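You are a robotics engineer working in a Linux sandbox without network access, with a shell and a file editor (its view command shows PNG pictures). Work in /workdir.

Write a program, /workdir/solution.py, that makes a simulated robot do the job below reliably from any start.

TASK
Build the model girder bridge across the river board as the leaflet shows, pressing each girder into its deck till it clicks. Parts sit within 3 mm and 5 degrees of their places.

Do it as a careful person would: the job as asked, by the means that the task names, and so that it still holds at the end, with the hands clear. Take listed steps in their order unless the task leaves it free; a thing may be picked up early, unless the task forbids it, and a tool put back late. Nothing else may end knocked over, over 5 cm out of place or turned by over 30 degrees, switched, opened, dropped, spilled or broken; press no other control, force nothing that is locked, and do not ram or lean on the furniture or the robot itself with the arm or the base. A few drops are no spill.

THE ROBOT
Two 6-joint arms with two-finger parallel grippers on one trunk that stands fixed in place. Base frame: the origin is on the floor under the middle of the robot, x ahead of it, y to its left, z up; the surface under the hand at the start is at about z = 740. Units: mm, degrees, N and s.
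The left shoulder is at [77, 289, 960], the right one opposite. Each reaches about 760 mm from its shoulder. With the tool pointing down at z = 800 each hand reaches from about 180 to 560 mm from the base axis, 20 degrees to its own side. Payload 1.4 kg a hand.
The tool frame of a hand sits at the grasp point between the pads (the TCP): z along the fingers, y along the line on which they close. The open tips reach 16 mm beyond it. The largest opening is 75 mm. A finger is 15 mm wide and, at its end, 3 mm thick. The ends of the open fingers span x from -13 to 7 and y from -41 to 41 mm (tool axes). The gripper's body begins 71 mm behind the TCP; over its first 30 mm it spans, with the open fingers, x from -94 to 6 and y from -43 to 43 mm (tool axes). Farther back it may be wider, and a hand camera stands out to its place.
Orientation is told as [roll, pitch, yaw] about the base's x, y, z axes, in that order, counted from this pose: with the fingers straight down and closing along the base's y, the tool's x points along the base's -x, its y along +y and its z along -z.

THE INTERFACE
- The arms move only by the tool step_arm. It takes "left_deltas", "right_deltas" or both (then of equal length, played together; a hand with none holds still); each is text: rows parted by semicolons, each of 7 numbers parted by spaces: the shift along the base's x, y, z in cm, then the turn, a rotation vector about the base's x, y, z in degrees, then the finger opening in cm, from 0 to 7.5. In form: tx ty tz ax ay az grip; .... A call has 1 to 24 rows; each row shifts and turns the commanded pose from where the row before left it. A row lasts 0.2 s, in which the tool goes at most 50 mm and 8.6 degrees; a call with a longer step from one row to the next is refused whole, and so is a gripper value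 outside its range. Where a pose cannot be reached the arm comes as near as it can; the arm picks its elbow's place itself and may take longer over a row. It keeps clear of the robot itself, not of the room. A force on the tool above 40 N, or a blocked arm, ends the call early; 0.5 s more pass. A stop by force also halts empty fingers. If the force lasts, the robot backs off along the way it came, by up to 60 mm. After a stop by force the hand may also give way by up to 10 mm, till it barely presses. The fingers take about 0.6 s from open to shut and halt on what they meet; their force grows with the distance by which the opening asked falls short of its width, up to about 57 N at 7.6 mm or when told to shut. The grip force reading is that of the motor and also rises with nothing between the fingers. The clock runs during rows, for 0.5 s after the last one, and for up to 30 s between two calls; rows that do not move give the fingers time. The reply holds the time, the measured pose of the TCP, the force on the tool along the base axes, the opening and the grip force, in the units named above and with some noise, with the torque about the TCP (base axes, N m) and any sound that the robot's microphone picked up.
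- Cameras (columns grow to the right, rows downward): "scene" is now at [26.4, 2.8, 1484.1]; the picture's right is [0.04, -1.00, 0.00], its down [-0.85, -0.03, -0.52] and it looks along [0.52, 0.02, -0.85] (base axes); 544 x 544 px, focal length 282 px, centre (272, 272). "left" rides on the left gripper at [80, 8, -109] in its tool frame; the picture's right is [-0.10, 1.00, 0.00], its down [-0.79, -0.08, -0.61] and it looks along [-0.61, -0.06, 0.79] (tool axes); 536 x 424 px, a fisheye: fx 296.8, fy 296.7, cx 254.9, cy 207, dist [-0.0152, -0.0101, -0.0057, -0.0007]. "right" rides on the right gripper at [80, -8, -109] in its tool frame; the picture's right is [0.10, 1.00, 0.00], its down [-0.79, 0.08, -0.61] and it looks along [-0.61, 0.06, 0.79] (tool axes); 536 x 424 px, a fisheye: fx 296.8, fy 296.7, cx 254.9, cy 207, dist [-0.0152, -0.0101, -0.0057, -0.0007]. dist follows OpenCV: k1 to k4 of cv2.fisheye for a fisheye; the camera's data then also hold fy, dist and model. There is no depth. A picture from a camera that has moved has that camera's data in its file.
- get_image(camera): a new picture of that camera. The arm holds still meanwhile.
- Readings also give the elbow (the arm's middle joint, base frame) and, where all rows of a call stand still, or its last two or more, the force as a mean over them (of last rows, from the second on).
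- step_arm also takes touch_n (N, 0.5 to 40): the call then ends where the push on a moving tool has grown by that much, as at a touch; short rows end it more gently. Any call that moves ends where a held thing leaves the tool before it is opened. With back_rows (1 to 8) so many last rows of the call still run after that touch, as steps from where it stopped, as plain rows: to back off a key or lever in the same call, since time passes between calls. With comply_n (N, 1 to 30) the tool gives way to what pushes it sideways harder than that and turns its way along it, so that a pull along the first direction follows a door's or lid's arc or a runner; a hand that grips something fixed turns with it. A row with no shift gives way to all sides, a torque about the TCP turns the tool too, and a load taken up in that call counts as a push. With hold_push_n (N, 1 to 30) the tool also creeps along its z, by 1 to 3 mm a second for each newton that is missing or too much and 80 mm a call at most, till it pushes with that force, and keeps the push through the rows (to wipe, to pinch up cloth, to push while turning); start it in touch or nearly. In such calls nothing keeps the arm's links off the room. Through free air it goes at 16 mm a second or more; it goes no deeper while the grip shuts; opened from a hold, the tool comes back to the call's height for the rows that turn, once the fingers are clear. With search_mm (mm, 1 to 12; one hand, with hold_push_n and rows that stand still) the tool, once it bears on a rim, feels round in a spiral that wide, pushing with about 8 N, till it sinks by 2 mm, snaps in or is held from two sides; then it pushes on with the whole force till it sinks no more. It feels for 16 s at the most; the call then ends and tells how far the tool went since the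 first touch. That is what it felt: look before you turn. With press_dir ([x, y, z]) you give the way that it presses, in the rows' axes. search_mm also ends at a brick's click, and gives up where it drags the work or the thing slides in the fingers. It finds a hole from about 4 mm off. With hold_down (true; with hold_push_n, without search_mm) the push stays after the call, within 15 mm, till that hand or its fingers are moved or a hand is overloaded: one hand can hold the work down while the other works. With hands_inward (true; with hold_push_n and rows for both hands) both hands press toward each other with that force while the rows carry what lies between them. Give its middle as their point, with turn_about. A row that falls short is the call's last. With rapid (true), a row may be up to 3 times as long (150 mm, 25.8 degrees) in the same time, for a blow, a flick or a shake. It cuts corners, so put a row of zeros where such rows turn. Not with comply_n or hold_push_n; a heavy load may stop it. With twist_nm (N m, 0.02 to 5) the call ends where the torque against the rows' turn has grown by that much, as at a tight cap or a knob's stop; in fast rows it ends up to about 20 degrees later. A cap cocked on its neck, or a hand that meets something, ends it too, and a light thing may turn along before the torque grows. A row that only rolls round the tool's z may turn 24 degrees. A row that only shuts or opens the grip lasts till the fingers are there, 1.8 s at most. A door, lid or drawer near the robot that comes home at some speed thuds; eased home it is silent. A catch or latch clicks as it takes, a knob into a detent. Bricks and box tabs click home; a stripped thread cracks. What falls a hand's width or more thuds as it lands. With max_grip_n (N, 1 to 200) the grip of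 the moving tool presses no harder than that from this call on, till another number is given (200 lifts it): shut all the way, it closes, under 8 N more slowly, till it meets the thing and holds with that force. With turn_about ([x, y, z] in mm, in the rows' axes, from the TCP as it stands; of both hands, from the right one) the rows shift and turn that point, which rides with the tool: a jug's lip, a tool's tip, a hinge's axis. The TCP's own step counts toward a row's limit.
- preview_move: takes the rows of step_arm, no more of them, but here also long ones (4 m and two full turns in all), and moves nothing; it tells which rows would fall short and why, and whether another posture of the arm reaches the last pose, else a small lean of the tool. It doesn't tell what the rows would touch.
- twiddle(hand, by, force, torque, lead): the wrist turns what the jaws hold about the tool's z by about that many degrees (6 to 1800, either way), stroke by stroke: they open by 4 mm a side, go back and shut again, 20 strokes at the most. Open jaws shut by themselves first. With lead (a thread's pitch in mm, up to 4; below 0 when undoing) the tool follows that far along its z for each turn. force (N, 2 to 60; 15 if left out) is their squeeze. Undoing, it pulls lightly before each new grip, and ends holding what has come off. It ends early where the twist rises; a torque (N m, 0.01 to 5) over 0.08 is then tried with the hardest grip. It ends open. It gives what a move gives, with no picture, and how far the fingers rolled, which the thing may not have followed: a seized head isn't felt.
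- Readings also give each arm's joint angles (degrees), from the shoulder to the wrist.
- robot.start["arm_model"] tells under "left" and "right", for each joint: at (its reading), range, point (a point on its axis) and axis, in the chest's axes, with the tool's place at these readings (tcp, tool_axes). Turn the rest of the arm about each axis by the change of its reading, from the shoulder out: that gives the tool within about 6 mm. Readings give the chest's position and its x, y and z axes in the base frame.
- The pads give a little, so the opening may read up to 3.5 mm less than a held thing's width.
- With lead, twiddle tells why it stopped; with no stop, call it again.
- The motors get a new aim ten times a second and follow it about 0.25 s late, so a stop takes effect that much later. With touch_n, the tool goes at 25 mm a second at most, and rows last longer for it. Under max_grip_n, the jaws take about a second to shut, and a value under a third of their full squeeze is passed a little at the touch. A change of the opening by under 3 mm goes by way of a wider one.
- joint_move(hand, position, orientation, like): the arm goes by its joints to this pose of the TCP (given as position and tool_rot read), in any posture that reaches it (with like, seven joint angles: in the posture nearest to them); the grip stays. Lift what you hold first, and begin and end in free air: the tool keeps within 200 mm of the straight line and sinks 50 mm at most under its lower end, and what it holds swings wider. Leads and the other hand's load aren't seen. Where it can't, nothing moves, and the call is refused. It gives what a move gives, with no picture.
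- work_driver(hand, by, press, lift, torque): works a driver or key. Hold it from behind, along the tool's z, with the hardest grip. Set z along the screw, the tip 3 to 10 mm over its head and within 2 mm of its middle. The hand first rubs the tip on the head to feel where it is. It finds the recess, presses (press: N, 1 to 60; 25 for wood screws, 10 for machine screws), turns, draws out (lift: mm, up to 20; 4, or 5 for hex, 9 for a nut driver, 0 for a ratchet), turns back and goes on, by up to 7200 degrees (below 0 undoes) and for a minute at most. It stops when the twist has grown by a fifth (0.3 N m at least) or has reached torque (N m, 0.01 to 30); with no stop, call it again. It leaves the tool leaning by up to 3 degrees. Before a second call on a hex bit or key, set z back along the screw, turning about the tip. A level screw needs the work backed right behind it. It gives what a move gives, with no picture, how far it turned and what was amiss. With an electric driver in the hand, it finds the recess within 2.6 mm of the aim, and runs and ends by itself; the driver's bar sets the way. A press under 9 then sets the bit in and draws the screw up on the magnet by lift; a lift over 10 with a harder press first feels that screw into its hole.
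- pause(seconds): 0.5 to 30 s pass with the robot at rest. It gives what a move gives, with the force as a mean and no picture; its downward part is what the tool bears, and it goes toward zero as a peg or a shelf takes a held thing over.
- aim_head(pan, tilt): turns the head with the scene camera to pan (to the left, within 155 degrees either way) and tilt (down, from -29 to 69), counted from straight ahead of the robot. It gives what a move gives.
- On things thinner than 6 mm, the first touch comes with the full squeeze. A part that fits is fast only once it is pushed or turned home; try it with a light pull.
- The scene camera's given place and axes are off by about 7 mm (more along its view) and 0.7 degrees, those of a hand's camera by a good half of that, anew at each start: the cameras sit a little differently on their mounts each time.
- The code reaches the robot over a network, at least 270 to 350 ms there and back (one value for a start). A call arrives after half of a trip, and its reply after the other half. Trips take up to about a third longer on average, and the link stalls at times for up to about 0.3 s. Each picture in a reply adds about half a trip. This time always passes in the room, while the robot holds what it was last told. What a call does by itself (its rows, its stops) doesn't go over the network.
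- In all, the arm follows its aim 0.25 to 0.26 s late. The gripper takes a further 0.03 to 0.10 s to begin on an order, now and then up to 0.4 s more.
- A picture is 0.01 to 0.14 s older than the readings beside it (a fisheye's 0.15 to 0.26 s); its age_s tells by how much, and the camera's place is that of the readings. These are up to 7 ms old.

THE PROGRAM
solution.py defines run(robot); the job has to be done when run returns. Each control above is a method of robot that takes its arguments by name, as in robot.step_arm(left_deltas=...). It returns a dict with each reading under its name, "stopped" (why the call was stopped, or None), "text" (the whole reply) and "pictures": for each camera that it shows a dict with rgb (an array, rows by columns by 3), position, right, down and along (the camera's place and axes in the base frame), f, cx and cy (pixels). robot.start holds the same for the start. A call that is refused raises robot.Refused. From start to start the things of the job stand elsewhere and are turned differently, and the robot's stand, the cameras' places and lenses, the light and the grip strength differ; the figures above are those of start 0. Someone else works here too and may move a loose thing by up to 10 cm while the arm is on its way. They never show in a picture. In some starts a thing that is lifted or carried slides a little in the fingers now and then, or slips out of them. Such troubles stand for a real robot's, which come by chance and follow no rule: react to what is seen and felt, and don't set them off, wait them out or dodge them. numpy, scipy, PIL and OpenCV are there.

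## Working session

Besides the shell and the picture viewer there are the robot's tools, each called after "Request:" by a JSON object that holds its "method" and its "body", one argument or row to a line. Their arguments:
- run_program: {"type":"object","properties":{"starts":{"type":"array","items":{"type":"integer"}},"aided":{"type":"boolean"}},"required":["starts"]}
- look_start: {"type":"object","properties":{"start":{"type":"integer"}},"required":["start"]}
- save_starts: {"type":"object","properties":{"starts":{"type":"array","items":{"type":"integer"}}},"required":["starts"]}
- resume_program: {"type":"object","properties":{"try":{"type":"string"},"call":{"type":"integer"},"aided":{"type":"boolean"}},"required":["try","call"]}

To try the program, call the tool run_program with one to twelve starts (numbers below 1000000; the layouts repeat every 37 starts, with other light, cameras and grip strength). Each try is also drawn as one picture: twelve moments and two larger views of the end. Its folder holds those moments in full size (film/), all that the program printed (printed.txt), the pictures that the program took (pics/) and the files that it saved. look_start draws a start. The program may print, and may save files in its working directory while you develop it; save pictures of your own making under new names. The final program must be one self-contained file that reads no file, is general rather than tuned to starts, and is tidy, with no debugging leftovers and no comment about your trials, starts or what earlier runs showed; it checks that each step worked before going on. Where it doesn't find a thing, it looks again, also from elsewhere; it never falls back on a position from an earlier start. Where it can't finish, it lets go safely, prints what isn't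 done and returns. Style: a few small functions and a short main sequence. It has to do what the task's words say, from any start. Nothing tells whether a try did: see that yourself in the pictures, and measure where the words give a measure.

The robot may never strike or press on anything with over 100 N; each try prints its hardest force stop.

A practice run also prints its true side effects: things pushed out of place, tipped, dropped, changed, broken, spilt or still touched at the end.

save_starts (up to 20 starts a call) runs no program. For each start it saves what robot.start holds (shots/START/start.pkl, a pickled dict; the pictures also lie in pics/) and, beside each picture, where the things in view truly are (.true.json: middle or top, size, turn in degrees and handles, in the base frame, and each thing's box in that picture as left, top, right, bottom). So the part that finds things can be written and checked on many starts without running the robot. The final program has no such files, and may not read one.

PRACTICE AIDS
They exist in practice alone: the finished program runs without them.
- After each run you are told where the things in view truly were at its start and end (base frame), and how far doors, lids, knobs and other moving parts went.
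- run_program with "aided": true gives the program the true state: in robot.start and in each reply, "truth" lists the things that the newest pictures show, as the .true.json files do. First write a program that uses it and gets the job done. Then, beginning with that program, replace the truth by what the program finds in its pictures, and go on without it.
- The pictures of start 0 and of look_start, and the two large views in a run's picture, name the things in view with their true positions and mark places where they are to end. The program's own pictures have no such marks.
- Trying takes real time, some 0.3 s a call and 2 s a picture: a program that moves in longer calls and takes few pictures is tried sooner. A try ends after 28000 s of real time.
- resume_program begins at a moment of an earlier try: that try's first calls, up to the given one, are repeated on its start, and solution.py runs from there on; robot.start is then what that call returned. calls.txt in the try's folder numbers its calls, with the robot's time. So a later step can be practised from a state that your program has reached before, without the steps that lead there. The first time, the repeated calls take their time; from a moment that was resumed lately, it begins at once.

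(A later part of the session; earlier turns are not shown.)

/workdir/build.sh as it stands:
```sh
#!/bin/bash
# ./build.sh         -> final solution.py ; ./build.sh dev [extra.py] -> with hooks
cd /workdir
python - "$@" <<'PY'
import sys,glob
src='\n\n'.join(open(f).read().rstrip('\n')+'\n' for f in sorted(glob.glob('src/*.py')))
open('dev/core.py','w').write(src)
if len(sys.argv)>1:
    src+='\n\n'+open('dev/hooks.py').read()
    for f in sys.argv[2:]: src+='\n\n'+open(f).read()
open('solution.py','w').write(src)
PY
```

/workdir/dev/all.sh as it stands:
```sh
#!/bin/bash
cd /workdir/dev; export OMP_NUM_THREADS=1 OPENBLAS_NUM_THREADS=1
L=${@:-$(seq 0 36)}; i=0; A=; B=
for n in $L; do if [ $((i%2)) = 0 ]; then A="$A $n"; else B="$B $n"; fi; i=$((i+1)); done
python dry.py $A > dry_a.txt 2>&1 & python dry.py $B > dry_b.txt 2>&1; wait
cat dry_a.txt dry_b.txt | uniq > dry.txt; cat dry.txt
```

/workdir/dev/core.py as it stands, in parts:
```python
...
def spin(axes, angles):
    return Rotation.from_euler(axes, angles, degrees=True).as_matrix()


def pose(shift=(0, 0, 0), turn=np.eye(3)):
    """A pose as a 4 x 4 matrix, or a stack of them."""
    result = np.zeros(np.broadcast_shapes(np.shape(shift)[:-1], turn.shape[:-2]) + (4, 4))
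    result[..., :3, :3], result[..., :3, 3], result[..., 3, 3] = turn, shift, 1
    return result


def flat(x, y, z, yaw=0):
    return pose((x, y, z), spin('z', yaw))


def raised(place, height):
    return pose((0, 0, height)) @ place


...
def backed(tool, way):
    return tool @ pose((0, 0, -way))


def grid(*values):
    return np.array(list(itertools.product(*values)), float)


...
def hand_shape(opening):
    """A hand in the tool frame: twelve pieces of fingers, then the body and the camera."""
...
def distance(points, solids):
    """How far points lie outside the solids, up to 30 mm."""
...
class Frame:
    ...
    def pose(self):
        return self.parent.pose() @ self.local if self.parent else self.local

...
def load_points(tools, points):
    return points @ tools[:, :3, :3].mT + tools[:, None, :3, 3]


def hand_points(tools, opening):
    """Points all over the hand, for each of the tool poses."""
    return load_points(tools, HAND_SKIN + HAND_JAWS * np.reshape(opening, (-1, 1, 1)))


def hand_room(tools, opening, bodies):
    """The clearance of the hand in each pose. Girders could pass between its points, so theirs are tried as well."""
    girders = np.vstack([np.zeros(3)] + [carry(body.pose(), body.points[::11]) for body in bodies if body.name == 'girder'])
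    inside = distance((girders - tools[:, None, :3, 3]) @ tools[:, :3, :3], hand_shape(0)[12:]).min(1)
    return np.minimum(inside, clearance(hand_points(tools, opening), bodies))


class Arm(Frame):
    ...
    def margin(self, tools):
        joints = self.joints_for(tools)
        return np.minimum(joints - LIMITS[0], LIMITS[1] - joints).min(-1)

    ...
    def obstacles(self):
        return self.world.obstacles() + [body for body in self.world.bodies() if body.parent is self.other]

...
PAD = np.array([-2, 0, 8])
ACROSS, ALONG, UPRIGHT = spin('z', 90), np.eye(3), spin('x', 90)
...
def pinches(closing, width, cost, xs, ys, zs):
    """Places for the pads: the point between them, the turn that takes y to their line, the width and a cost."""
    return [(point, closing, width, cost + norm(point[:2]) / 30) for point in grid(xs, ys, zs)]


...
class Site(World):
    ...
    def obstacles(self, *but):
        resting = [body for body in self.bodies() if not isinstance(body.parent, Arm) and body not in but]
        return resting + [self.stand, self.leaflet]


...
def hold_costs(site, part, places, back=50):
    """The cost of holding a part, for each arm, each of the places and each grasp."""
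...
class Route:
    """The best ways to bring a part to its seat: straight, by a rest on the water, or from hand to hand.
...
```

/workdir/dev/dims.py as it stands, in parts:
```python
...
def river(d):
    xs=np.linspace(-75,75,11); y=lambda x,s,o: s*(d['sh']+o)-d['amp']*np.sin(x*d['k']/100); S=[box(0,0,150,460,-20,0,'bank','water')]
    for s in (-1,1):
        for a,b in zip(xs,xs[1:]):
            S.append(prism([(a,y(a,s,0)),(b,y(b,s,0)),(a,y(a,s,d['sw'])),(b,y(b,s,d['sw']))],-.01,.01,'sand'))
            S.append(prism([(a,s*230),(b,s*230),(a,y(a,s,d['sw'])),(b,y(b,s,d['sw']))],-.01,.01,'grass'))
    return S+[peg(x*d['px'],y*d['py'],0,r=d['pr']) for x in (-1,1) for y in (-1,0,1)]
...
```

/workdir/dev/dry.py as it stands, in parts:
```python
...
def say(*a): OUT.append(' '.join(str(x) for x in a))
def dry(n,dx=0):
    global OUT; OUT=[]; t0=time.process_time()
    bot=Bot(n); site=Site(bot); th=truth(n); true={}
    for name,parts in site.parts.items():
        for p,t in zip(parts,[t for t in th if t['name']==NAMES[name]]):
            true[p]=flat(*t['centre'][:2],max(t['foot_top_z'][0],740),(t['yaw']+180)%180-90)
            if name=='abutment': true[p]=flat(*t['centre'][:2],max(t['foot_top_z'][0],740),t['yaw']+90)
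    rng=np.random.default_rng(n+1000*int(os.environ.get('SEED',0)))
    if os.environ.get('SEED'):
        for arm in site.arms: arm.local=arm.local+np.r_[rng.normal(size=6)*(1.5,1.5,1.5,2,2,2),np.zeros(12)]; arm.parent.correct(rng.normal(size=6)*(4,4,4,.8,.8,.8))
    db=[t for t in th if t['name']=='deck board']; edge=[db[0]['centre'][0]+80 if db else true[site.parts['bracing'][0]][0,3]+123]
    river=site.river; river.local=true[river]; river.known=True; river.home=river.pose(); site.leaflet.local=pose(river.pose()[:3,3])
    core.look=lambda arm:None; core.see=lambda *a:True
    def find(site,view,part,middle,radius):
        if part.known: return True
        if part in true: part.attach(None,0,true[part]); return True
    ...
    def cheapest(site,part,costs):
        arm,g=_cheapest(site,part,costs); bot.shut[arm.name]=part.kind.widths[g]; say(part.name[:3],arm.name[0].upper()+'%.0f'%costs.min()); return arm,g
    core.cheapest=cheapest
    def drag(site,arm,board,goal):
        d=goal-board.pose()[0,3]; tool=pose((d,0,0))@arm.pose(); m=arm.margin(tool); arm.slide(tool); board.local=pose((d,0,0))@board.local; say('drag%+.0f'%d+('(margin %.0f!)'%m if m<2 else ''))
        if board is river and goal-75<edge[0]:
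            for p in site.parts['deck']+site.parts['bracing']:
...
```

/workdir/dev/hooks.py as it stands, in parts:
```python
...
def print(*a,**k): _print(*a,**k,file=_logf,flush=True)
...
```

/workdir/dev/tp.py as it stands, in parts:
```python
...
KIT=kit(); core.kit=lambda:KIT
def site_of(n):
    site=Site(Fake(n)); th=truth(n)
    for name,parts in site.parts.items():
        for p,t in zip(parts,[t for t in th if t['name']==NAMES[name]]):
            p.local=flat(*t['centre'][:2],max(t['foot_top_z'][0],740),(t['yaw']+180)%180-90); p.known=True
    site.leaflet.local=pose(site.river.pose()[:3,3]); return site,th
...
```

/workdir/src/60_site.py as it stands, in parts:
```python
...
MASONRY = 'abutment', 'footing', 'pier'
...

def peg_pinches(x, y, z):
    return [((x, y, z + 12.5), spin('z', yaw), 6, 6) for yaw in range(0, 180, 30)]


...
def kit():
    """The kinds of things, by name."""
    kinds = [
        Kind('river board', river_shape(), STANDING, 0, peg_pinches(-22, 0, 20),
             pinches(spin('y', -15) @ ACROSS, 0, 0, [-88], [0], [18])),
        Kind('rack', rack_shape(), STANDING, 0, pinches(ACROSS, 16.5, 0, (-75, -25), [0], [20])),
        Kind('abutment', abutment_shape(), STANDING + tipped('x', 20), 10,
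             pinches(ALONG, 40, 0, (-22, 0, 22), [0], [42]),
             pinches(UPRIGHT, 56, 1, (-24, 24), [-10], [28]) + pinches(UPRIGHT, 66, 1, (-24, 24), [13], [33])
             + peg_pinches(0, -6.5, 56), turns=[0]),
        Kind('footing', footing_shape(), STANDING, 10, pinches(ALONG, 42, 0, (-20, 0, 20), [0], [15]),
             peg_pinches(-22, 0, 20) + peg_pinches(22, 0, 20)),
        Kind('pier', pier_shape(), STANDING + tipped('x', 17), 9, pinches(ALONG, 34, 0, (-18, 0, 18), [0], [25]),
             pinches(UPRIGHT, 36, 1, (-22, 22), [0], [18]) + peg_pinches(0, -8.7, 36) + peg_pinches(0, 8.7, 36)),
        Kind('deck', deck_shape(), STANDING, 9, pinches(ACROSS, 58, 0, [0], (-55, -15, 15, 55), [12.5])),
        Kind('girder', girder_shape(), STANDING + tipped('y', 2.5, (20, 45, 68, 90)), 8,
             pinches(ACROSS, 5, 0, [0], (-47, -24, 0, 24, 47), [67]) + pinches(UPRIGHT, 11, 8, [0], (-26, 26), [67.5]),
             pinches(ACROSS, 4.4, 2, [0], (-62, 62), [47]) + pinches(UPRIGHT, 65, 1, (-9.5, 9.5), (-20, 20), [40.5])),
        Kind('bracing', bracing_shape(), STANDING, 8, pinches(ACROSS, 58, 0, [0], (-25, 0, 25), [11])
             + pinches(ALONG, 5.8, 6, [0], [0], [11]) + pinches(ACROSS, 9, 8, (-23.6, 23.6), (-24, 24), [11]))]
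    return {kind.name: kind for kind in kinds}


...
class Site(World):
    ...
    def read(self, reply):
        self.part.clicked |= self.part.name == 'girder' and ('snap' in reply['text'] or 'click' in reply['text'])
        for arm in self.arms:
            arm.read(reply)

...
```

View /workdir/v/a.png

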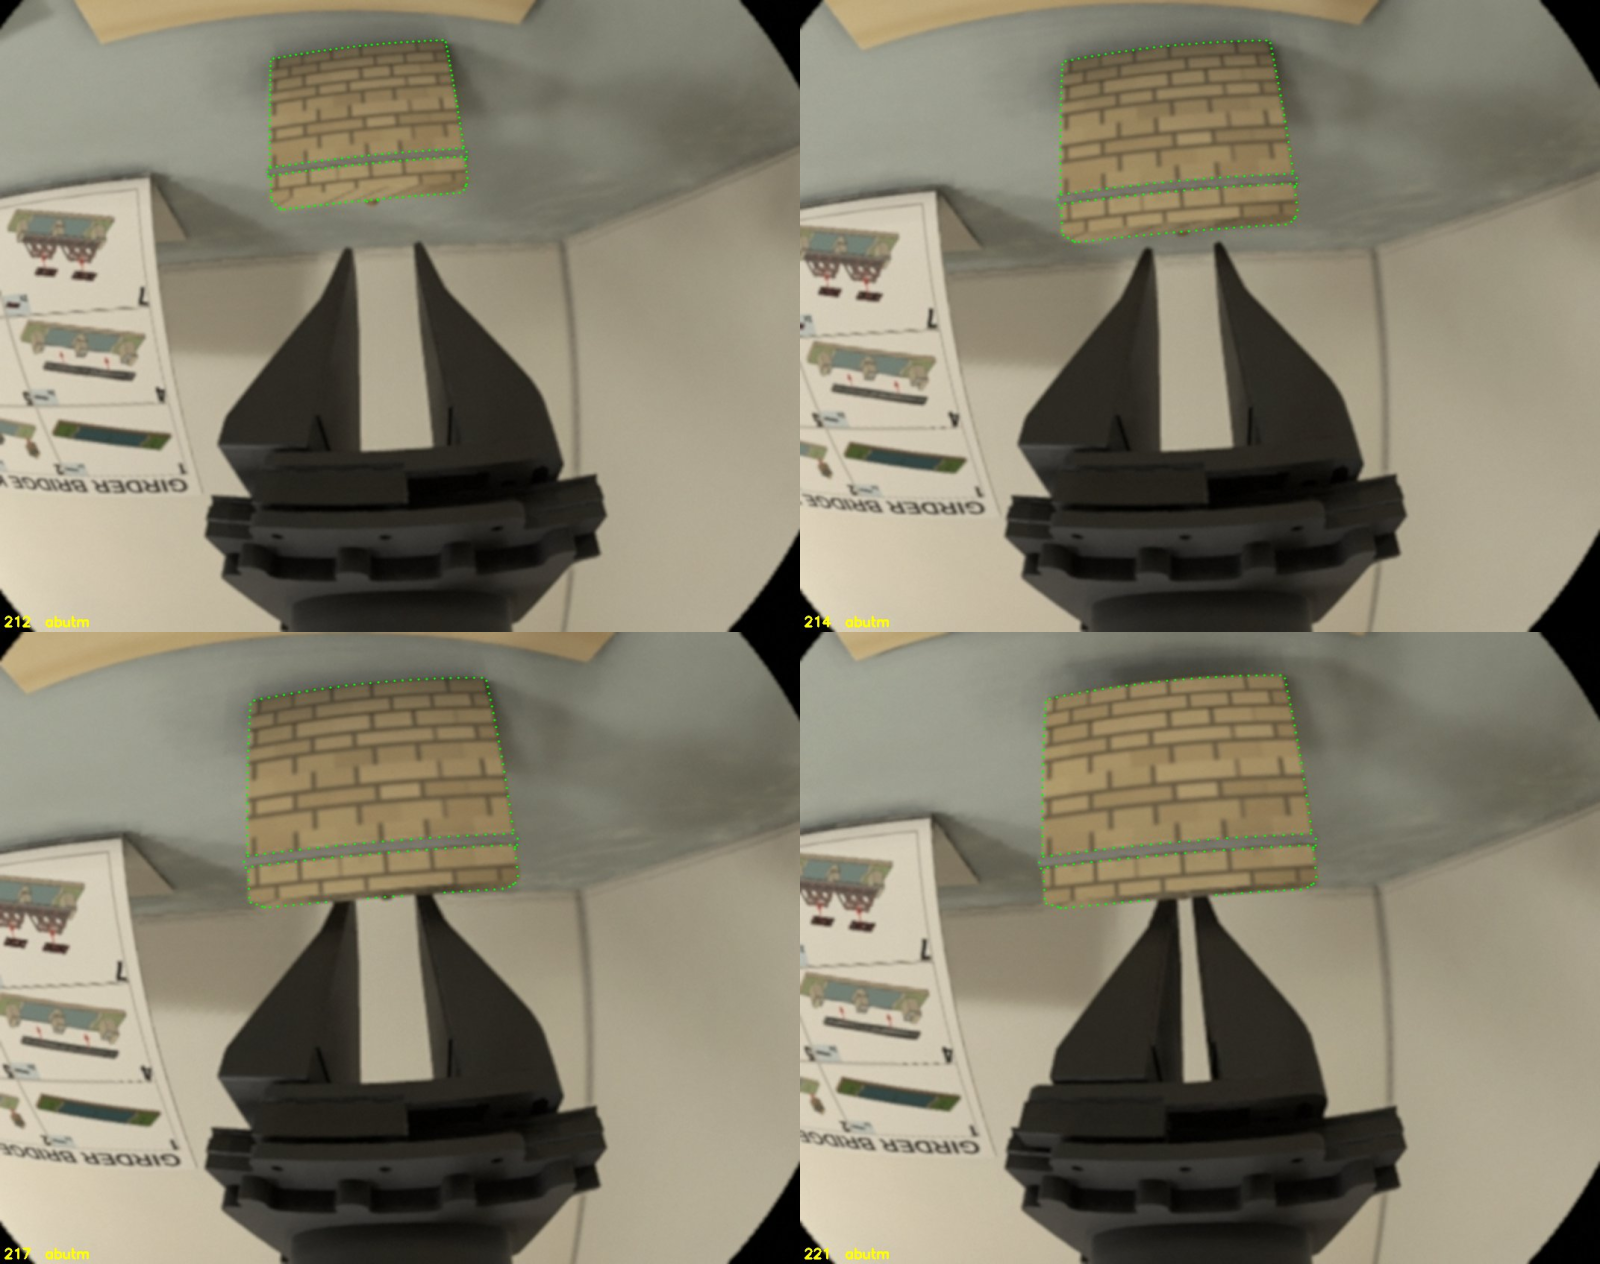

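```bash
cd /workdir && python - <<'E'
def sub(p,a,b):
    s=open(p).read(); assert s.count(a)==1,(p,a,s.count(a)); open(p,'w').write(s.replace(a,b))
sub('src/60_site.py','peg_pinches(0, -6.5, 56)','peg_pinches(0, -8, 56.5)')
sub('dev/dry.py',"""740),t['yaw']+90)
""","""740),t['yaw']-90)
            if t['tilt']>60: true[p]=flat(*t['centre'][:2],760,t['yaw']-90)@pose(turn=spin('x',90-180*(int(os.environ.get('SEED',0))%2)))@pose((0,0,-33))
""")
sub('dev/dry.py',"""say(part.name[:3],arm.name[0].upper()+'%.0f'%costs.min()); return arm,g""","""say(part.name[:3],arm.name[0].upper()+'%.0f'%costs.min())
        if arm.other.held:
            r=hand_room(np.array([backed(part.pose()@part.kind.grasps[g],w) for w in (0,25,50)]),part.kind.openings[g],[arm.other.hand,*arm.other.links]).min()
            say('(h%.0f)'%r if r<14 else '(h)')
        return arm,g""")
E
./build.sh dev; cd dev; cat > cov.py <<'E'
"""share of random places near the layouts' from which a part has a route"""
from tp import *
rng=np.random.default_rng(1)
for name in sys.argv[1:]:
  bad=[];cs=[]
  for n in (24,9,26,3,10,32,2,4):
    site,th=site_of(n); site.river.local=flat(min(site.river.pose()[0,3],550),site.river.pose()[1,3],740)
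    for ps in site.parts.values():
        for p in ps: p.known=p is site.river
    p=site.parts[name][0]; y0=site.river.pose()[1,3]; x0=site.leaflet.pose()[0,3]
    seat={'abutment':flat(0,182.6,20),'footing':flat(0,0,20),'pier':flat(0,0,40),'deck':flat(0,92,76),'bracing':flat(0,92,151),'girder':flat(-23.5,-92,78)}[name]
    R=Route(site,p,site.river,seat)
    for i in range(40):
        if name in MASONRY: x,y=x0+rng.uniform(-300,150),y0+rng.uniform(290,560)
        elif name=='girder': x,y=x0+rng.uniform(-250,50),y0-rng.uniform(330,500)
        else: x,y=rng.uniform(x0-330,min(x0,550)-150),y0+rng.uniform(-250,250)
        yaw=rng.uniform(-180,180) if name in MASONRY+('girder',) else rng.uniform(-45,45)
        P=flat(x,y,740 if name in MASONRY+('girder',) else 753,yaw)
        if name=='girder': P=P@pose((0,0,2.5),spin('y',90))@pose((0,0,-40))
        c=(hold_costs(site,p,P[None])[:,0]+R.onward).min(); cs.append(c)
        if c>60: bad.append('%.0f,%.0f,%.0f:d%.0f'%(x,y,yaw,min(norm((x-60,y-300)),norm((x-60,y+300)))))
  print(name,'bad %d/%d'%(len(bad),len(cs)),np.percentile(np.minimum(cs,99),[25,50,75,90]),*bad[:40],flush=True)
E
export OMP_NUM_THREADS=1; (python cov.py abutment footing pier > w1.txt & python cov.py deck bracing girder > w2.txt; wait); cat w1.txt w2.txt
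```

```text
abutment bad 9/320 [ 0.3 11.1 20.4 25.3] 716,490,112:d683 784,418,105:d734 797,280,126:d737 776,424,62:d727 647,641,150:d679 719,553,121:d706 736,333,118:d676 710,566,77:d702 730,520,119:d706
footing bad 11/320 [ 3.8 15.4 19.2 35.3] 759,465,168:d718 698,576,117:d695 779,271,24:d719 776,394,76:d722 797,270,37:d738 788,290,-85:d728 768,264,-131:d709 703,642,-108:d729 689,679,144:d734 731,602,-40:d736 717,615,147:d728
pier bad 5/320 [ 2.3  7.  10.8 27.3] 763,537,62:d742 779,407,-154:d727 708,691,-62:d757 701,637,21:d724 729,619,106:d741
deck bad 22/320 [2.2 4.2 6.4 8.4] 156,-48,23:d270 155,194,23:d142 144,46,39:d267 180,95,20:d237 143,101,-19:d216 161,251,-14:d113 149,-50,28:d265 165,220,14:d133 143,139,20:d181 148,-26,-19:d287 130,-219,2:d107 167,-130,22:d201 158,51,-21:d268 129,111,-23:d201 176,-39,11:d286 145,215,29:d120 193,104,13:d237 124,47,-24:d261 189,-208,-4:d158 147,-42,31:d272 173,204,14:d148 165,46,2:d275
bracing bad 11/320 [ 4.4  8.7 13.  19.9] 147,-5,12:d307 149,98,-5:d220 171,83,-4:d244 167,-9,-16:d310 150,201,21:d133 149,290,2:d90 127,4,-32:d303 129,61,14:d249 167,-69,10:d255 137,20,-41:d290 155,-249,11:d108
girder bad 119/320 [34.  42.3 73.3 99. ] 622,-308,17:d562 667,-438,62:d623 591,-372,3:d536 608,-418,13:d560 660,-394,-17:d608 588,-467,-0:d554 663,-440,32:d619 564,-447,43:d525 491,-531,43:d489 574,-454,138:d537 523,-557,151:d530 623,-438,-177:d579 644,-539,159:d630 674,-505,69:d647 549,-483,57:d522 685,-536,-154:d668 615,-283,177:d555 538,-471,28:d507 539,-410,84:d491 555,-544,51:d552 615,-472,-15:d581 624,-510,41:d602 576,-486,86:d549 534,-549,6:d535 614,-532,104:d601 530,-462,137:d497 475,-559,106:d489 635,-403,44:d584 624,-396,-169:d572 633,-491,115:d604 576,-426,167:d531 605,-516,91:d586 592,-520,94:d575 610,-530,159:d596 589,-487,120:d561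 611,-457,62:d573 633,-528,18:d617 647,-490,25:d616 593,-417,17:d546 515,-222,-178:d461
```

```bash
cd /workdir && time timeout 575 dev/all.sh 26 25 24 10 11 21 28 32 34 6 1 31 9 5 3 17 36 22 30 8 14 20 16 29 33 35 | sed 's/ | rows.*//; s/drag//g' | cut -c1-330
```

```text
26 x584 riv L7 -62 +13 abu L13 abu R3 abu L2 foo L2 pie L1 dec L4 dec L2 gir R35 gir L17 (h) gir R8 rac R1 -56 +13 gir R21 gir L4 (h) gir R3 bra L6 bra L10 riv L13 +17
24 x626 riv L17 -86 +13 abu L38 abu L11 abu R0 abu L37 abu R14 (h) abu L0 foo L4 pie L3 dec R5 dec L2 gir R29 gir L9 (h) gir R5 rac R2 -99 +13 gir R17 gir L2 (h) gir R3 bra L6 bra R10 rac R1 +54 riv L13 +41
11 x594 riv L13 -56 +13 abu L17 abu R3 abu L23 abu L0 foo L7 pie L14 dec R5 dec L2 gir R22 gir L5 (h13) gir R3 rac R2 -53 +13 gir R18 gir L3 (h13) gir R7 bra L7 bra R7
28 x570 riv L6 -51 +13 abu L2 abu L11 foo L3 pie L0 dec L4 dec L2 gir R35 gir L16 (h) gir R8 rac R1 -44 +13 gir R22 gir L8 (h) gir R3 bra L6 bra L10
34 x604 riv L12 -61 +13 abu L11 abu R0 abu L14 foo L5 pie L1 dec L9 dec L2 gir R19 gir L3 (h) gir R27 gir L8 (h13) rac R2 -55 +13 gir R6 gir R26 gir L3 (h) bra L19 bra R4 (h) bra L4
1 x635 riv L17 -98 +13 abu L11 abu R0 abu L14 abu L0 foo L6 pie L4 dec R8 dec L5 gir R16 gir L3 (h) gir R19 gir L4 (h13) rac R2 -94 +13 gir R4 gir R24 gir L2 (h) bra L24 bra L7 rac R1 +49 riv L14 +53
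9 x647 riv R17 -104 +13 abu L11 abu R1 abu L25 abu L2 foo L16 pie R3 dec R2 dec R11 gir R22 gir L7 (h13) gir R7 rac R2 -90 +13 gir R6 rac R1 -28 gir R4 bra R19 bra L4 (h) bra R4 rac R2 +73 riv R13 +59
3 x579 riv R8 -56 +13 abu L17 abu R1 abu L14 foo L14 pie R8 dec R1 dec R11 gir R7 gir R3 rac R2 -56 +13 gir R1 gir R1 bra L13 bra R3
36 x531 riv L3 -21 +13 abu L1 abu L13 abu L1 foo L3 pie L1 dec L3 dec L3 gir R34 gir L15 (h) gir R6 gir L16 gir R1 bra L6 bra L7
30 x551 riv R8 -29 +13 abu L13 abu R3 abu L21 abu L0 foo L8 pie L3 dec R3 dec L5 gir R15 gir L2 (h) gir R1 gir R6 gir R3 bra L9 bra R5
14 x583 riv R10 -56 +13 abu L13 abu R1 abu L24 abu L0 foo L7 pie L4 dec R2 dec L8 gir R9 gir R2 rac R1 -54 +13 gir R5 gir R1 bra L13 bra R4
16 x584 riv R12 -56 +13 abu L14 abu R3 abu L2 foo L10 pie L3 dec R2 dec L11 gir R18 gir L3 (h13) gir R2 rac R2 -55 +13 gir R13 gir R9 bra L8 bra R4
33 x564 riv R11 -42 +13 abu L11 abu R1 abu L0 foo L10 pie L4 dec R2 dec L12 gir R9 gir R1 rac R1 -58 +13 gir R6 gir R1 bra L8 bra R4
25 x581 riv L8 -56 +13 abu L6 abu L5 foo L2 pie L1 dec L5 dec L3 gir R36 gir L15 (h) gir R6 rac R2 -60 +13 gir R20 gir L4 (h) gir R5 bra L6 bra R10
10 x589 riv L12 -67 +13 abu L11 abu R0 
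   !! Trying again: the abutment cannot be reached. foo L3 
   !! Trying again: the abutment cannot be reached. 
   FAILED the abutment cannot be reached
21 x638 riv L17 -98 +13 abu L15 abu R3 abu L27 abu L0 foo L4 pie L2 dec R6 dec L2 rac R2 -28 gir R33 gir L8 (h) gir R8 rac R2 -67 +13 gir R19 gir L2 (h13) gir R9 bra L5 bra R12 rac R1 +50 riv L13 +53
32 x600 riv R12 -78 +13 abu L12 abu R0 abu L1 foo L14 pie L27 pie R0 dec R2 dec L6 gir R8 gir R14 gir L2 (h) rac R2 -44 +13 gir R2 gir R4 bra R6 bra L8 riv R13 +33
6 x570 riv L7 -48 +13 abu L12 abu L0 foo L4 pie L0 dec R6 dec L2 gir R23 gir L7 (h) gir R4 rac R1 -56 +13 gir R10 gir R1 bra L4 bra R11
31 x589 riv L8 -79 +13 abu L9 abu L6 foo L2 pie L1 dec L3 dec L7 gir L23 gir R3 (h) gir R1 rac R1 -51 +13 gir R27 gir R2 bra L21 bra L4 riv L13 +34
5 x594 riv R13 -56 +13 abu L12 abu R1 abu L0 foo L11 pie L7 dec R3 dec L4 gir R19 gir L3 (h13) gir R3 rac R2 -58 +13 gir R17 gir L3 (h) gir R4 bra L10 bra R4
17 x591 riv R13 -56 +13 abu L12 abu R1 abu L23 abu L0 foo L7 pie L4 dec R3 dec L4 gir R16 gir L2 (h) gir R2 rac R1 -56 +13 gir R6 gir R1 bra L6 bra R6
22 x530 abu L9 abu L4 foo L2 pie L1 dec R6 dec L1 gir L9 gir R6 gir R20 gir L2 (h13) gir R7 bra L3 bra R11
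8 x597 riv L12 -56 +13 abu L13 abu L0 foo L5 pie L1 dec R8 dec L2 gir R9 gir R18 gir L3 (h) rac R1 -56 +13 gir R3 gir R17 gir L2 (h) bra L19 bra R4 (h) bra L3
20 x587 riv L12 -56 +13 abu L11 abu R0 abu L23 abu L0 foo L3 pie L2 dec R5 dec L2 gir R19 gir L2 (h13) gir R5 rac R2 -56 +13 gir R19 gir L3 (h) gir R12 bra L4 bra R11
29 x600 riv R15 -57 +13 abu L12 abu R1 abu L6 foo L10 pie L25 pie L1 dec R3 dec L2 gir R16 gir L2 (h13) gir R5 rac R1 -59 +13 gir R9 gir R2 bra L9 bra R5
35 x594 riv R13 -56 +13 abu L12 abu R1 abu L0 foo L10 pie L3 dec R4 dec L8 gir R19 gir L3 (h13) gir R2 rac R2 -46 +13 gir R12 gir R5 bra L11 bra R4
real	7m0.044s
user	12m58.138s
sys	0m25.127s
```

```bash
cd /workdir/dev && cat > q3.py <<'E'
from tp import *
site,th=site_of(10); L=site.arms[1]; k=KIT['abutment']; p=[p for p in site.parts['abutment'] if p.pose()[0,3]>700][0]
p.local=flat(717,489,740,130)
for q in site.parts['abutment']+site.parts['footing']:
    if q is not p: q.known=False
def show(grasps,op):
    T=p.pose()@grasps; pads=(grasps@np.r_[PAD,1])[:,:3]
    M=np.array([L.margin(x) for x in (T,raised(T,30),backed(T,50))]).T
    room=hand_room(T,op,site.obstacles(p)); own=distance(hand_points(grasps,op),p.solids).min(1)
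    own=np.minimum(own,distance(load_points(inv(grasps),p.points),hand_shape(op)).min(1))
    for g in np.flatnonzero((M.min(1)>-6)&(room>-5)&(own>-3)): print(pads[g],'lean %.0f'%np.degrees(np.arccos(-T[g,2,2])),grasps[g,:3,1],M[g],'room %.0f own %.1f'%(room[g],own[g]))
ang=grid(range(0,360,5),(0,180))
show(np.vstack([pose(pt,cl@spin('yz',ang))@pose(-PAD) for pt,cl,*_ in [((0,-8,69),spin('z',y),6,6) for y in range(0,180,15)]]),20)
print('along'); show(np.vstack([pose(pt,cl@spin('yz',ang))@pose(-PAD) for pt,cl,*_ in pinches(ALONG,40,0,(-28,-22,0,22,28),[0],[42,48])]),54)
print('wall'); show(np.vstack([pose(pt,cl@spin('yz',ang))@pose(-PAD) for pt,cl,*_ in pinches(ALONG,15,0,(-28,28),[11.5],[66])]),29)
E
python q3.py
```

```text
[ 0. -8. 69.] lean 70 [ 0.5 -0.9  0. ] [17.1 17.2 35.5] room 6 own -1.9
[ 0. -8. 69.] lean 65 [ 0.5 -0.9  0. ] [ 8.8  7.8 29.4] room 18 own -1.6
[ 0. -8. 69.] lean 70 [ 0.7 -0.7  0. ] [32.5 32.8 51.1] room 6 own -1.9
[ 0. -8. 69.] lean 65 [ 0.7 -0.7  0. ] [26.7 26.3 45.9] room 18 own -1.4
[ 0. -8. 69.] lean 60 [ 0.7 -0.7  0. ] [18.6 17.4 39.1] room 30 own -1.3
[ 0. -8. 69.] lean 55 [ 0.7 -0.7  0. ] [ 6.4  3.5 30.2] room 30 own -1.2
[ 0. -8. 69.] lean 70 [ 0.9 -0.5  0. ] [38.6 39.  49.1] room 6 own -1.9
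[ 0. -8. 69.] lean 65 [ 0.9 -0.5  0. ] [33.3 33.1 52.8] room 18 own -1.1
[ 0. -8. 69.] lean 60 [ 0.9 -0.5  0. ] [26.1 25.1 46.3] room 30 own -1.0
[ 0. -8. 69.] lean 55 [ 0.9 -0.5  0. ] [16.  14.1 37.9] room 30 own -0.9
[ 0. -8. 69.] lean 70 [ 1.  -0.3  0. ] [38.1 38.5 49.7] room 6 own -1.9
[ 0. -8. 69.] lean 65 [ 1.  -0.3  0. ] [32.8 32.5 52.2] room 18 own -1.2
[ 0. -8. 69.] lean 60 [ 1.  -0.3  0. ] [25.5 24.5 45.7] room 30 own -1.1
[ 0. -8. 69.] lean 55 [ 1.  -0.3  0. ] [15.3 13.3 37.3] room 30 own -0.9
[ 0. -8. 69.] lean 70 [ 1. -0.  0.] [30.8 31.1 49.3] room 6 own -1.6
[ 0. -8. 69.] lean 65 [ 1. -0.  0.] [24.9 24.5 44.1] room 18 own -0.7
[ 0. -8. 69.] lean 60 [ 1. -0.  0.] [16.5 15.2 37.1] room 30 own 0.1
[ 0. -8. 69.] lean 55 [ 1. -0.  0.] [ 3.3 -0.1 28.1] room 30 own 0.8
[ 0. -8. 69.] lean 70 [1.  0.3 0. ] [13.1 13.1 31.9] room 6 own -1.9
[ 0. -8. 69.] lean 65 [1.  0.3 0. ] [ 3.4  2.1 25.3] room 18 own -1.2
along
wall
```

```bash
cd /workdir && python - <<'E'
def sub(p,a,b):
    s=open(p).read(); assert s.count(a)==1,(p,a,s.count(a)); open(p,'w').write(s.replace(a,b))
p='src/60_site.py'
sub(p,'peg_pinches(0, -8, 56.5)','peg_pinches(0, -8, 56.5) + peg_pinches(0, -8, 57.4, 12)')
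sub(p,'''def peg_pinches(x, y, z):
    return [((x, y, z + 12.5), spin('z', yaw), 6, 6)''','''def peg_pinches(x, y, z, cost=6):
    return [((x, y, z + 12.5), spin('z', yaw), 6, cost)''')
E
./build.sh dev;  dev/all.sh 10 24 | sed 's/ | rows.*//; s/drag//g' | cut -c1-330; SEED=1 dev/all.sh 10 24 | sed 's/ | rows.*//; s/drag//g' | cut -c1-330;  SEED=2 dev/all.sh 10 24 | sed 's/ | rows.*//; s/drag//g' | cut -c1-330; rm -rf dev/src_026; cp -r src dev/src_026
```

```text
10 x589 riv L12 -67 +13 abu L11 abu R0 abu L41 abu L0 foo L3 pie L1 dec R3 dec L6 gir R30 gir L18 (h) gir R4 (h) gir R4 rac R1 -56 +13 gir R11 gir R3 bra L9 bra R7 riv L13 +22
24 x626 riv L17 -86 +13 abu L38 abu L11 abu R0 abu L37 abu R14 (h) abu L0 foo L4 pie L3 dec R5 dec L2 gir R29 gir L9 (h) gir R5 rac R2 -99 +13 gir R17 gir L2 (h) gir R3 bra L6 bra R10 rac R1 +54 riv L13 +41
10 x589 riv L12 -61 +13 abu L11 abu R0 abu L40 abu L0 foo L3 pie L1 dec R4 dec L5 gir R32 gir L19 (h) gir R4 (h) gir R5 rac R2 -56 +13 gir R12 gir R3 bra L5 bra R8
24 x626 riv L17 -83 +13 abu L25 abu R4 (h) abu L27 abu L0 foo L4 pie L3 dec R5 dec L3 gir R31 gir L11 (h) gir R5 rac R2 -99 +13 gir R16 gir L2 (h13) gir R4 bra L8 bra R9 rac R1 +54 riv L13 +38
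10 x589 riv L12 -70 +13 abu L11 abu R0 abu L41 abu L0 foo L3 pie L1 dec R2 dec L6 gir R28 gir L9 (h) gir R2 rac R1 -56 +13 gir R8 gir R3 bra L10 bra R5 riv L13 +25
24 x626 riv L17 -89 +13 abu L38 abu L11 abu R0 abu L35 abu R14 (h) abu L0 foo L4 pie L3 dec R5 dec L6 gir R31 gir L11 (h) gir R3 rac R2 -99 +13 gir R16 gir L1 (h13) gir R3 bra L5 bra R9 rac R1 +54 riv L13 +44
```

Request:
{"method": "run_program", "body": {
  "starts": [26,10,9,31],
  "aided": true
}}

```text
start 26: the program ran to its end; ended at 732 s after 411 calls; force stops 0; side effects: bridge deck1 is still touched; picture: runs/026_start26/film.png
truly, at the start (base frame, mm): river board middle [584.0, 139.0, 755.0], turned -89.0 degrees; stone abutment middle [417.0, 476.0, 779.0], turned 167.0 degrees; stone abutment middle [619.0, 514.0, 779.0], turned 78.0 degrees; pointed pier footing middle [492.0, 470.0, 760.0], turned 0.0 degrees; stone pier middle [478.0, 640.0, 762.0], turned -30.0 degrees; top bracing middle [356.0, 47.0, 757.0], turned -85.0 degrees; top bracing middle [343.0, 196.0, 757.0], turned -85.0 degrees; bridge deck middle [445.0, 22.0, 760.0], turned -85.0 degrees; bridge deck middle [425.0, 237.0, 760.0], turned -85.0 degrees; lattice girder middle [449.0, -217.0, 787.0], turned -105.0 degrees; lattice girder middle [498.0, -230.0, 787.0], turned -105.0 degrees; lattice girder middle [546.0, -244.0, 787.0], turned -105.0 degrees; lattice girder middle [594.0, -257.0, 787.0], turned -105.0 degrees; deck board middle [392.0, 126.0, 746.0], turned -85.0 degrees; masonry board middle [512.0, 470.0, 743.0], turned -90.0 degrees; girder board middle [522.0, -237.0, 750.0], turned -105.0 degrees
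truly, at the end (base frame, mm): river board middle [545.0, 137.0, 755.0], turned -87.0 degrees; stone abutment middle [557.0, -45.0, 793.0], turned -86.0 degrees; stone abutment middle [535.0, 319.0, 793.0], turned 93.0 degrees; pointed pier footing middle [546.0, 137.0, 774.0], turned -87.0 degrees; stone pier middle [546.0, 137.0, 802.0], turned -86.0 degrees; top bracing middle [330.0, 49.0, 757.0], turned -88.0 degrees; top bracing middle [324.0, 200.0, 757.0], turned -88.0 degrees; bridge deck middle [539.0, 229.0, 854.0], turned -86.0 degrees; bridge deck middle [552.0, 45.0, 823.0], turned -87.0 degrees; lattice girder middle [449.0, -217.0, 787.0], turned -105.0 degrees; lattice girder middle [498.0, -230.0, 787.0], turned -105.0 degrees; lattice girder middle [546.0, -244.0, 787.0], turned -105.0 degrees; lattice girder middle [594.0, -257.0, 787.0], turned -105.0 degrees; deck board middle [368.0, 126.0, 746.0], turned -88.0 degrees; bridge leaflet middle [795.0, 230.0, 873.0], turned -84.0 degrees; masonry board middle [512.0, 470.0, 743.0], turned -90.0 degrees
troubles 8 seated 5
ENDED Abort('too many troubles')
calls 411 t 731.6 cpu 132

start 10: the program ran to its end; ended at 1515 s after 788 calls; force stops 0; side effects: none; picture: runs/026_start10/film.png
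truly, at the start (base frame, mm): river board middle [589.0, 32.0, 755.0], turned -94.0 degrees; stone abutment middle [717.0, 489.0, 773.0], turned -140.0 degrees; stone abutment middle [467.0, 450.0, 779.0], turned -154.0 degrees; pointed pier footing middle [571.0, 308.0, 760.0], turned 87.0 degrees; stone pier middle [408.0, 294.0, 768.0], turned 94.0 degrees; top bracing middle [352.0, -48.0, 757.0], turned -88.0 degrees; top bracing middle [347.0, 101.0, 757.0], turned -88.0 degrees; bridge deck middle [439.0, -78.0, 760.0], turned -88.0 degrees; bridge deck middle [431.0, 137.0, 760.0], turned -88.0 degrees; lattice girder middle [444.0, -374.0, 787.0], turned -89.0 degrees; lattice girder middle [494.0, -374.0, 787.0], turned -89.0 degrees; lattice girder middle [544.0, -373.0, 787.0], turned -89.0 degrees; lattice girder middle [594.0, -372.0, 787.0], turned -89.0 degrees; deck board middle [392.0, 28.0, 746.0], turned -88.0 degrees; girder board middle [519.0, -373.0, 750.0], turned -89.0 degrees; masonry board middle [482.0, 370.0, 743.0], turned -90.0 degrees
truly, at the end (base frame, mm): river board middle [551.0, 33.0, 755.0], turned -91.0 degrees; stone abutment middle [555.0, 214.0, 793.0], turned 89.0 degrees; stone abutment middle [547.0, -149.0, 793.0], turned -91.0 degrees; pointed pier footing middle [551.0, 33.0, 774.0], turned 89.0 degrees; stone pier middle [550.0, 33.0, 802.0], turned 88.0 degrees; top bracing middle [548.0, -58.0, 896.0], turned 89.0 degrees; top bracing middle [552.0, 124.0, 896.0], turned -92.0 degrees; bridge deck middle [548.0, -58.0, 823.0], turned -91.0 degrees; bridge deck middle [552.0, 125.0, 823.0], turned -92.0 degrees; lattice girder middle [571.0, -59.0, 859.0], turned 89.0 degrees; lattice girder middle [576.0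, 124.0, 859.0], turned 89.0 degrees; lattice girder middle [529.0, 125.0, 859.0], turned 89.0 degrees; lattice girder middle [524.0, -58.0, 859.0], turned 89.0 degrees; girder board middle [487.0, -376.0, 750.0], turned -89.0 degrees; masonry board middle [482.0, 370.0, 743.0], turned -90.0 degrees
troubles 2 seated 12
calls 788 t 1514.6 cpu 270

start 9: the program ran to its end; ended at 762 s after 423 calls; force stops 0; side effects: bridge deck1 is still touched; picture: runs/026_start9/film.png
truly, at the start (base frame, mm): river board middle [647.0, -81.0, 755.0], turned -93.0 degrees; stone abutment middle [512.0, 218.0, 779.0], turned -89.0 degrees; stone abutment middle [650.0, 429.0, 773.0], turned -162.0 degrees; pointed pier footing middle [413.0, 348.0, 759.0], turned -131.0 degrees; stone pier middle [365.0, 196.0, 762.0], turned 121.0 degrees; top bracing middle [392.0, -145.0, 757.0], turned -90.0 degrees; top bracing middle [392.0, 5.0, 757.0], turned -90.0 degrees; bridge deck middle [478.0, -178.0, 760.0], turned -90.0 degrees; bridge deck middle [478.0, 38.0, 760.0], turned -90.0 degrees; lattice girder middle [487.0, -440.0, 787.0], turned -101.0 degrees; lattice girder middle [536.0, -449.0, 787.0], turned -101.0 degrees; lattice girder middle [585.0, -459.0, 787.0], turned -101.0 degrees; lattice girder middle [634.0, -468.0, 787.0], turned -101.0 degrees; deck board middle [435.0, -70.0, 746.0], turned -90.0 degrees; masonry board middle [545.0, 270.0, 743.0], turned -90.0 degrees; girder board middle [560.0, -454.0, 750.0], turned -101.0 degrees
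truly, at the end (base frame, mm): river board middle [544.0, -80.0, 755.0], turned -92.0 degrees; stone abutment middle [538.0, -263.0, 793.0], turned -92.0 degrees; stone abutment middle [551.0, 102.0, 793.0], turned 88.0 degrees; pointed pier footing middle [544.0, -81.0, 774.0], turned -92.0 degrees; stone pier middle [545.0, -81.0, 803.0], turned 88.0 degrees; top bracing middle [338.0, -143.0, 757.0], turned -91.0 degrees; top bracing middle [342.0, 8.0, 757.0], turned -92.0 degrees; bridge deck middle [542.0, -172.0, 825.0], turned -92.0 degrees; bridge deck middle [429.0, 38.0, 760.0], turned -92.0 degrees; lattice girder middle [487.0, -440.0, 787.0], turned -101.0 degrees; lattice girder middle [536.0, -449.0, 787.0], turned -101.0 degrees; lattice girder middle [585.0, -459.0, 787.0], turned -101.0 degrees; lattice girder middle [634.0, -468.0, 787.0], turned -101.0 degrees; deck board middle [378.0, -69.0, 746.0], turned -92.0 degrees; girder board middle [560.0, -454.0, 750.0], turned -101.0 degrees; bridge leaflet middle [868.0, 5.0, 873.0], turned -91.0 degrees
troubles 8 seated 4
ENDED Abort('too many troubles')
calls 423 t 760.8 cpu 131

start 31: the program ran to its end; ended at 1373 s after 749 calls; force stops 0; side effects: none; picture: runs/026_start31/film.png
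truly, at the start (base frame, mm): river board middle [589.0, 78.0, 755.0], turned 82.0 degrees; stone abutment middle [343.0, 352.0, 776.0], turned -99.0 degrees; stone abutment middle [581.0, 497.0, 779.0], turned 178.0 degrees; pointed pier footing middle [398.0, 476.0, 760.0], turned -169.0 degrees; stone pier middle [591.0, 421.0, 768.0], turned -91.0 degrees; top bracing middle [342.0, 5.0, 757.0], turned -90.0 degrees; top bracing middle [342.0, 155.0, 757.0], turned -90.0 degrees; bridge deck middle [428.0, -28.0, 760.0], turned -90.0 degrees; bridge deck middle [428.0, 188.0, 760.0], turned -90.0 degrees; lattice girder middle [439.0, -322.0, 787.0], turned -78.0 degrees; lattice girder middle [488.0, -312.0, 787.0], turned -78.0 degrees; lattice girder middle [537.0, -302.0, 787.0], turned -78.0 degrees; lattice girder middle [586.0, -292.0, 787.0], turned -78.0 degrees; deck board middle [385.0, 80.0, 746.0], turned -90.0 degrees; girder board middle [513.0, -307.0, 750.0], turned -78.0 degrees; masonry board middle [495.0, 420.0, 743.0], turned -90.0 degrees
truly, at the end (base frame, mm): river board middle [552.0, 75.0, 755.0], turned 85.0 degrees; stone abutment middle [536.0, -106.0, 793.0], turned -95.0 degrees; stone abutment middle [569.0, 256.0, 793.0], turned 85.0 degrees; pointed pier footing middle [552.0, 75.0, 774.0], turned 85.0 degrees; stone pier middle [552.0, 75.0, 802.0], turned -95.0 degrees; top bracing middle [560.0, 166.0, 896.0], turned 85.0 degrees; top bracing middle [544.0, -16.0, 896.0], turned 85.0 degrees; bridge deck middle [560.0, 166.0, 823.0], turned -95.0 degrees; bridge deck middle [544.0, -16.0, 823.0], turned -95.0 degrees; lattice girder middle [583.0, 164.0, 859.0], turned 85.0 degrees; lattice girder middle [567.0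, -18.0, 859.0], turned 85.0 degrees; lattice girder middle [537.0, 168.0, 859.0], turned 85.0 degrees; lattice girder middle [520.0, -14.0, 859.0], turned 85.0 degrees; masonry board middle [495.0, 420.0, 743.0], turned -90.0 degrees; girder board middle [494.0, -307.0, 750.0], turned -78.0 degrees; deck board middle [364.0, 83.0, 746.0], turned -94.0 degrees
troubles 6 seated 12
calls 749 t 1372.8 cpu 265
```

```bash
cd /workdir; for s in 26 9 10 31; do echo "#### $s"; grep -n '==\|STOP\|TEXT\|Trying\|LOST\|built\|Stopped\|settle.*False' runs/026_start$s/log.txt | cut -c1-130 | awk '{printf "%s\n",$0}' | sed 's/ cpu.*//'; done
```

```text
#### 26
97:== install abutment [0 -182.6 20] call 123 t 191.2
149:== install abutment [0 182.6 20] call 186 t 298.1
176:== install footing [0 0 20] call 219 t 352.6
202:== install pier [0 0 40] call 247 t 404.2
228:== install deck [0 -92 76] call 273 t 453.4
253:   settle 0 False [-0.6 1.5]
269:== install deck [0 92 76] call 312 t 518.0
284:Trying again: the deck is not where it was.
287:== install deck [0 92 76] call 336 t 567.9
293:Trying again: the deck is not where it was.
296:== install deck [0 92 76] call 347 t 592.2
302:Trying again: the deck is not where it was.
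305:== install deck [0 92 76] call 358 t 616.2
311:Trying again: the deck is not where it was.
314:== install deck [0 92 76] call 369 t 640.6
320:Trying again: the deck is not where it was.
323:== install deck [0 92 76] call 380 t 664.8
329:Trying again: the deck is not where it was.
332:== install deck [0 92 76] call 391 t 688.9
338:Trying again: the deck is not where it was.
341:== install deck [0 92 76] call 402 t 712.9
347:Trying again: the deck is not where it was.
#### 9
110:== install abutment [0 -182.6 20] call 146 t 234.0
162:== install abutment [0 182.6 20] call 206 t 331.9
214:== install footing [0 0 20] call 264 t 430.2
240:== install pier [0 0 40] call 291 t 481.5
267:== install deck [0 -92 76] call 321 t 541.6
281:Trying again: the deck is not where it was.
284:== install deck [0 -92 76] call 340 t 579.9
290:Trying again: the deck is not where it was.
293:== install deck [0 -92 76] call 351 t 604.8
299:Trying again: the deck is not where it was.
302:== install deck [0 -92 76] call 362 t 629.7
308:Trying again: the deck is not where it was.
311:== install deck [0 -92 76] call 373 t 654.3
317:Trying again: the deck is not where it was.
320:== install deck [0 -92 76] call 384 t 679.2
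326:Trying again: the deck is not where it was.
329:== install deck [0 -92 76] call 395 t 704.0
335:Trying again: the deck is not where it was.
338:== install deck [0 -92 76] call 406 t 729.1
354:Trying again: the deck is not where it was.
#### 10
128:== install abutment [0 -182.6 20] call 164 t 293.5
180:== install abutment [0 182.6 20] call 223 t 401.6
190:Trying again: the fingers missed the abutment.
197:== install footing [0 0 20] call 246 t 444.6
223:== install abutment [0 182.6 20] call 275 t 497.4
274:== install pier [0 0 40] call 332 t 600.1
300:== install deck [0 -92 76] call 358 t 648.5
330:== install deck [0 92 76] call 392 t 713.7
356:   settle 0 False [-0.7 1.5]
372:== install girder [23.5 0 2] call 435 t 795.5
415:   TEXT 485 ['heard: snap']
421:== install girder [23.5 0 2] call 490 t 912.8
452:   settle 0 False [1.5 -0.9]
467:   TEXT 529 ['heard: snap']
491:== install girder [-23.5 0 2] call 568 t 1067.0
521:   TEXT 595 ['heard: snap']
527:== install girder [-23.5 0 2] call 600 t 1133.0
558:   TEXT 629 ['heard: snap']
564:== install bracing [0 0 75] call 634 t 1212.5
598:== install bracing [0 0 75] call 668 t 1281.2
646:Trying again: the river board is not where it was.
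700:The bridge is built.
#### 31
116:== install abutment [0 -182.6 20] call 148 t 240.5
168:== install abutment [0 182.6 20] call 207 t 336.8
169:Trying again: the abutment cannot be reached.
176:== install footing [0 0 20] call 218 t 360.5
202:== install abutment [0 182.6 20] call 246 t 412.9
203:Trying again: the abutment cannot be reached.
210:== install abutment [0 182.6 20] call 257 t 433.8
211:Trying again: the abutment cannot be reached.
217:== install abutment [0 182.6 20] call 260 t 440.2
218:Trying again: the abutment cannot be reached.
224:== install abutment [0 182.6 20] call 263 t 446.6
250:== install pier [0 0 40] call 290 t 494.6
276:== install deck [0 -92 76] call 323 t 549.2
305:== install deck [0 92 76] call 352 t 600.4
335:== install girder [23.5 0 2] call 385 t 663.7
374:   TEXT 434 ['heard: snap']
380:== install girder [23.5 0 2] call 439 t 772.9
411:   TEXT 473 ['heard: snap']
436:== install girder [-23.5 0 2] call 510 t 905.1
478:   TEXT 561 ['heard: snap']
484:== install girder [-23.5 0 2] call 566 t 1007.4
515:   TEXT 595 ['heard: snap']
521:== install bracing [0 0 75] call 600 t 1077.2
531:Trying again: the fingers missed the bracing.
537:== install bracing [0 0 75] call 623 t 1123.0
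570:== install bracing [0 0 75] call 654 t 1184.6
625:Trying again: the river board is not where it was.
657:The bridge is built.
```

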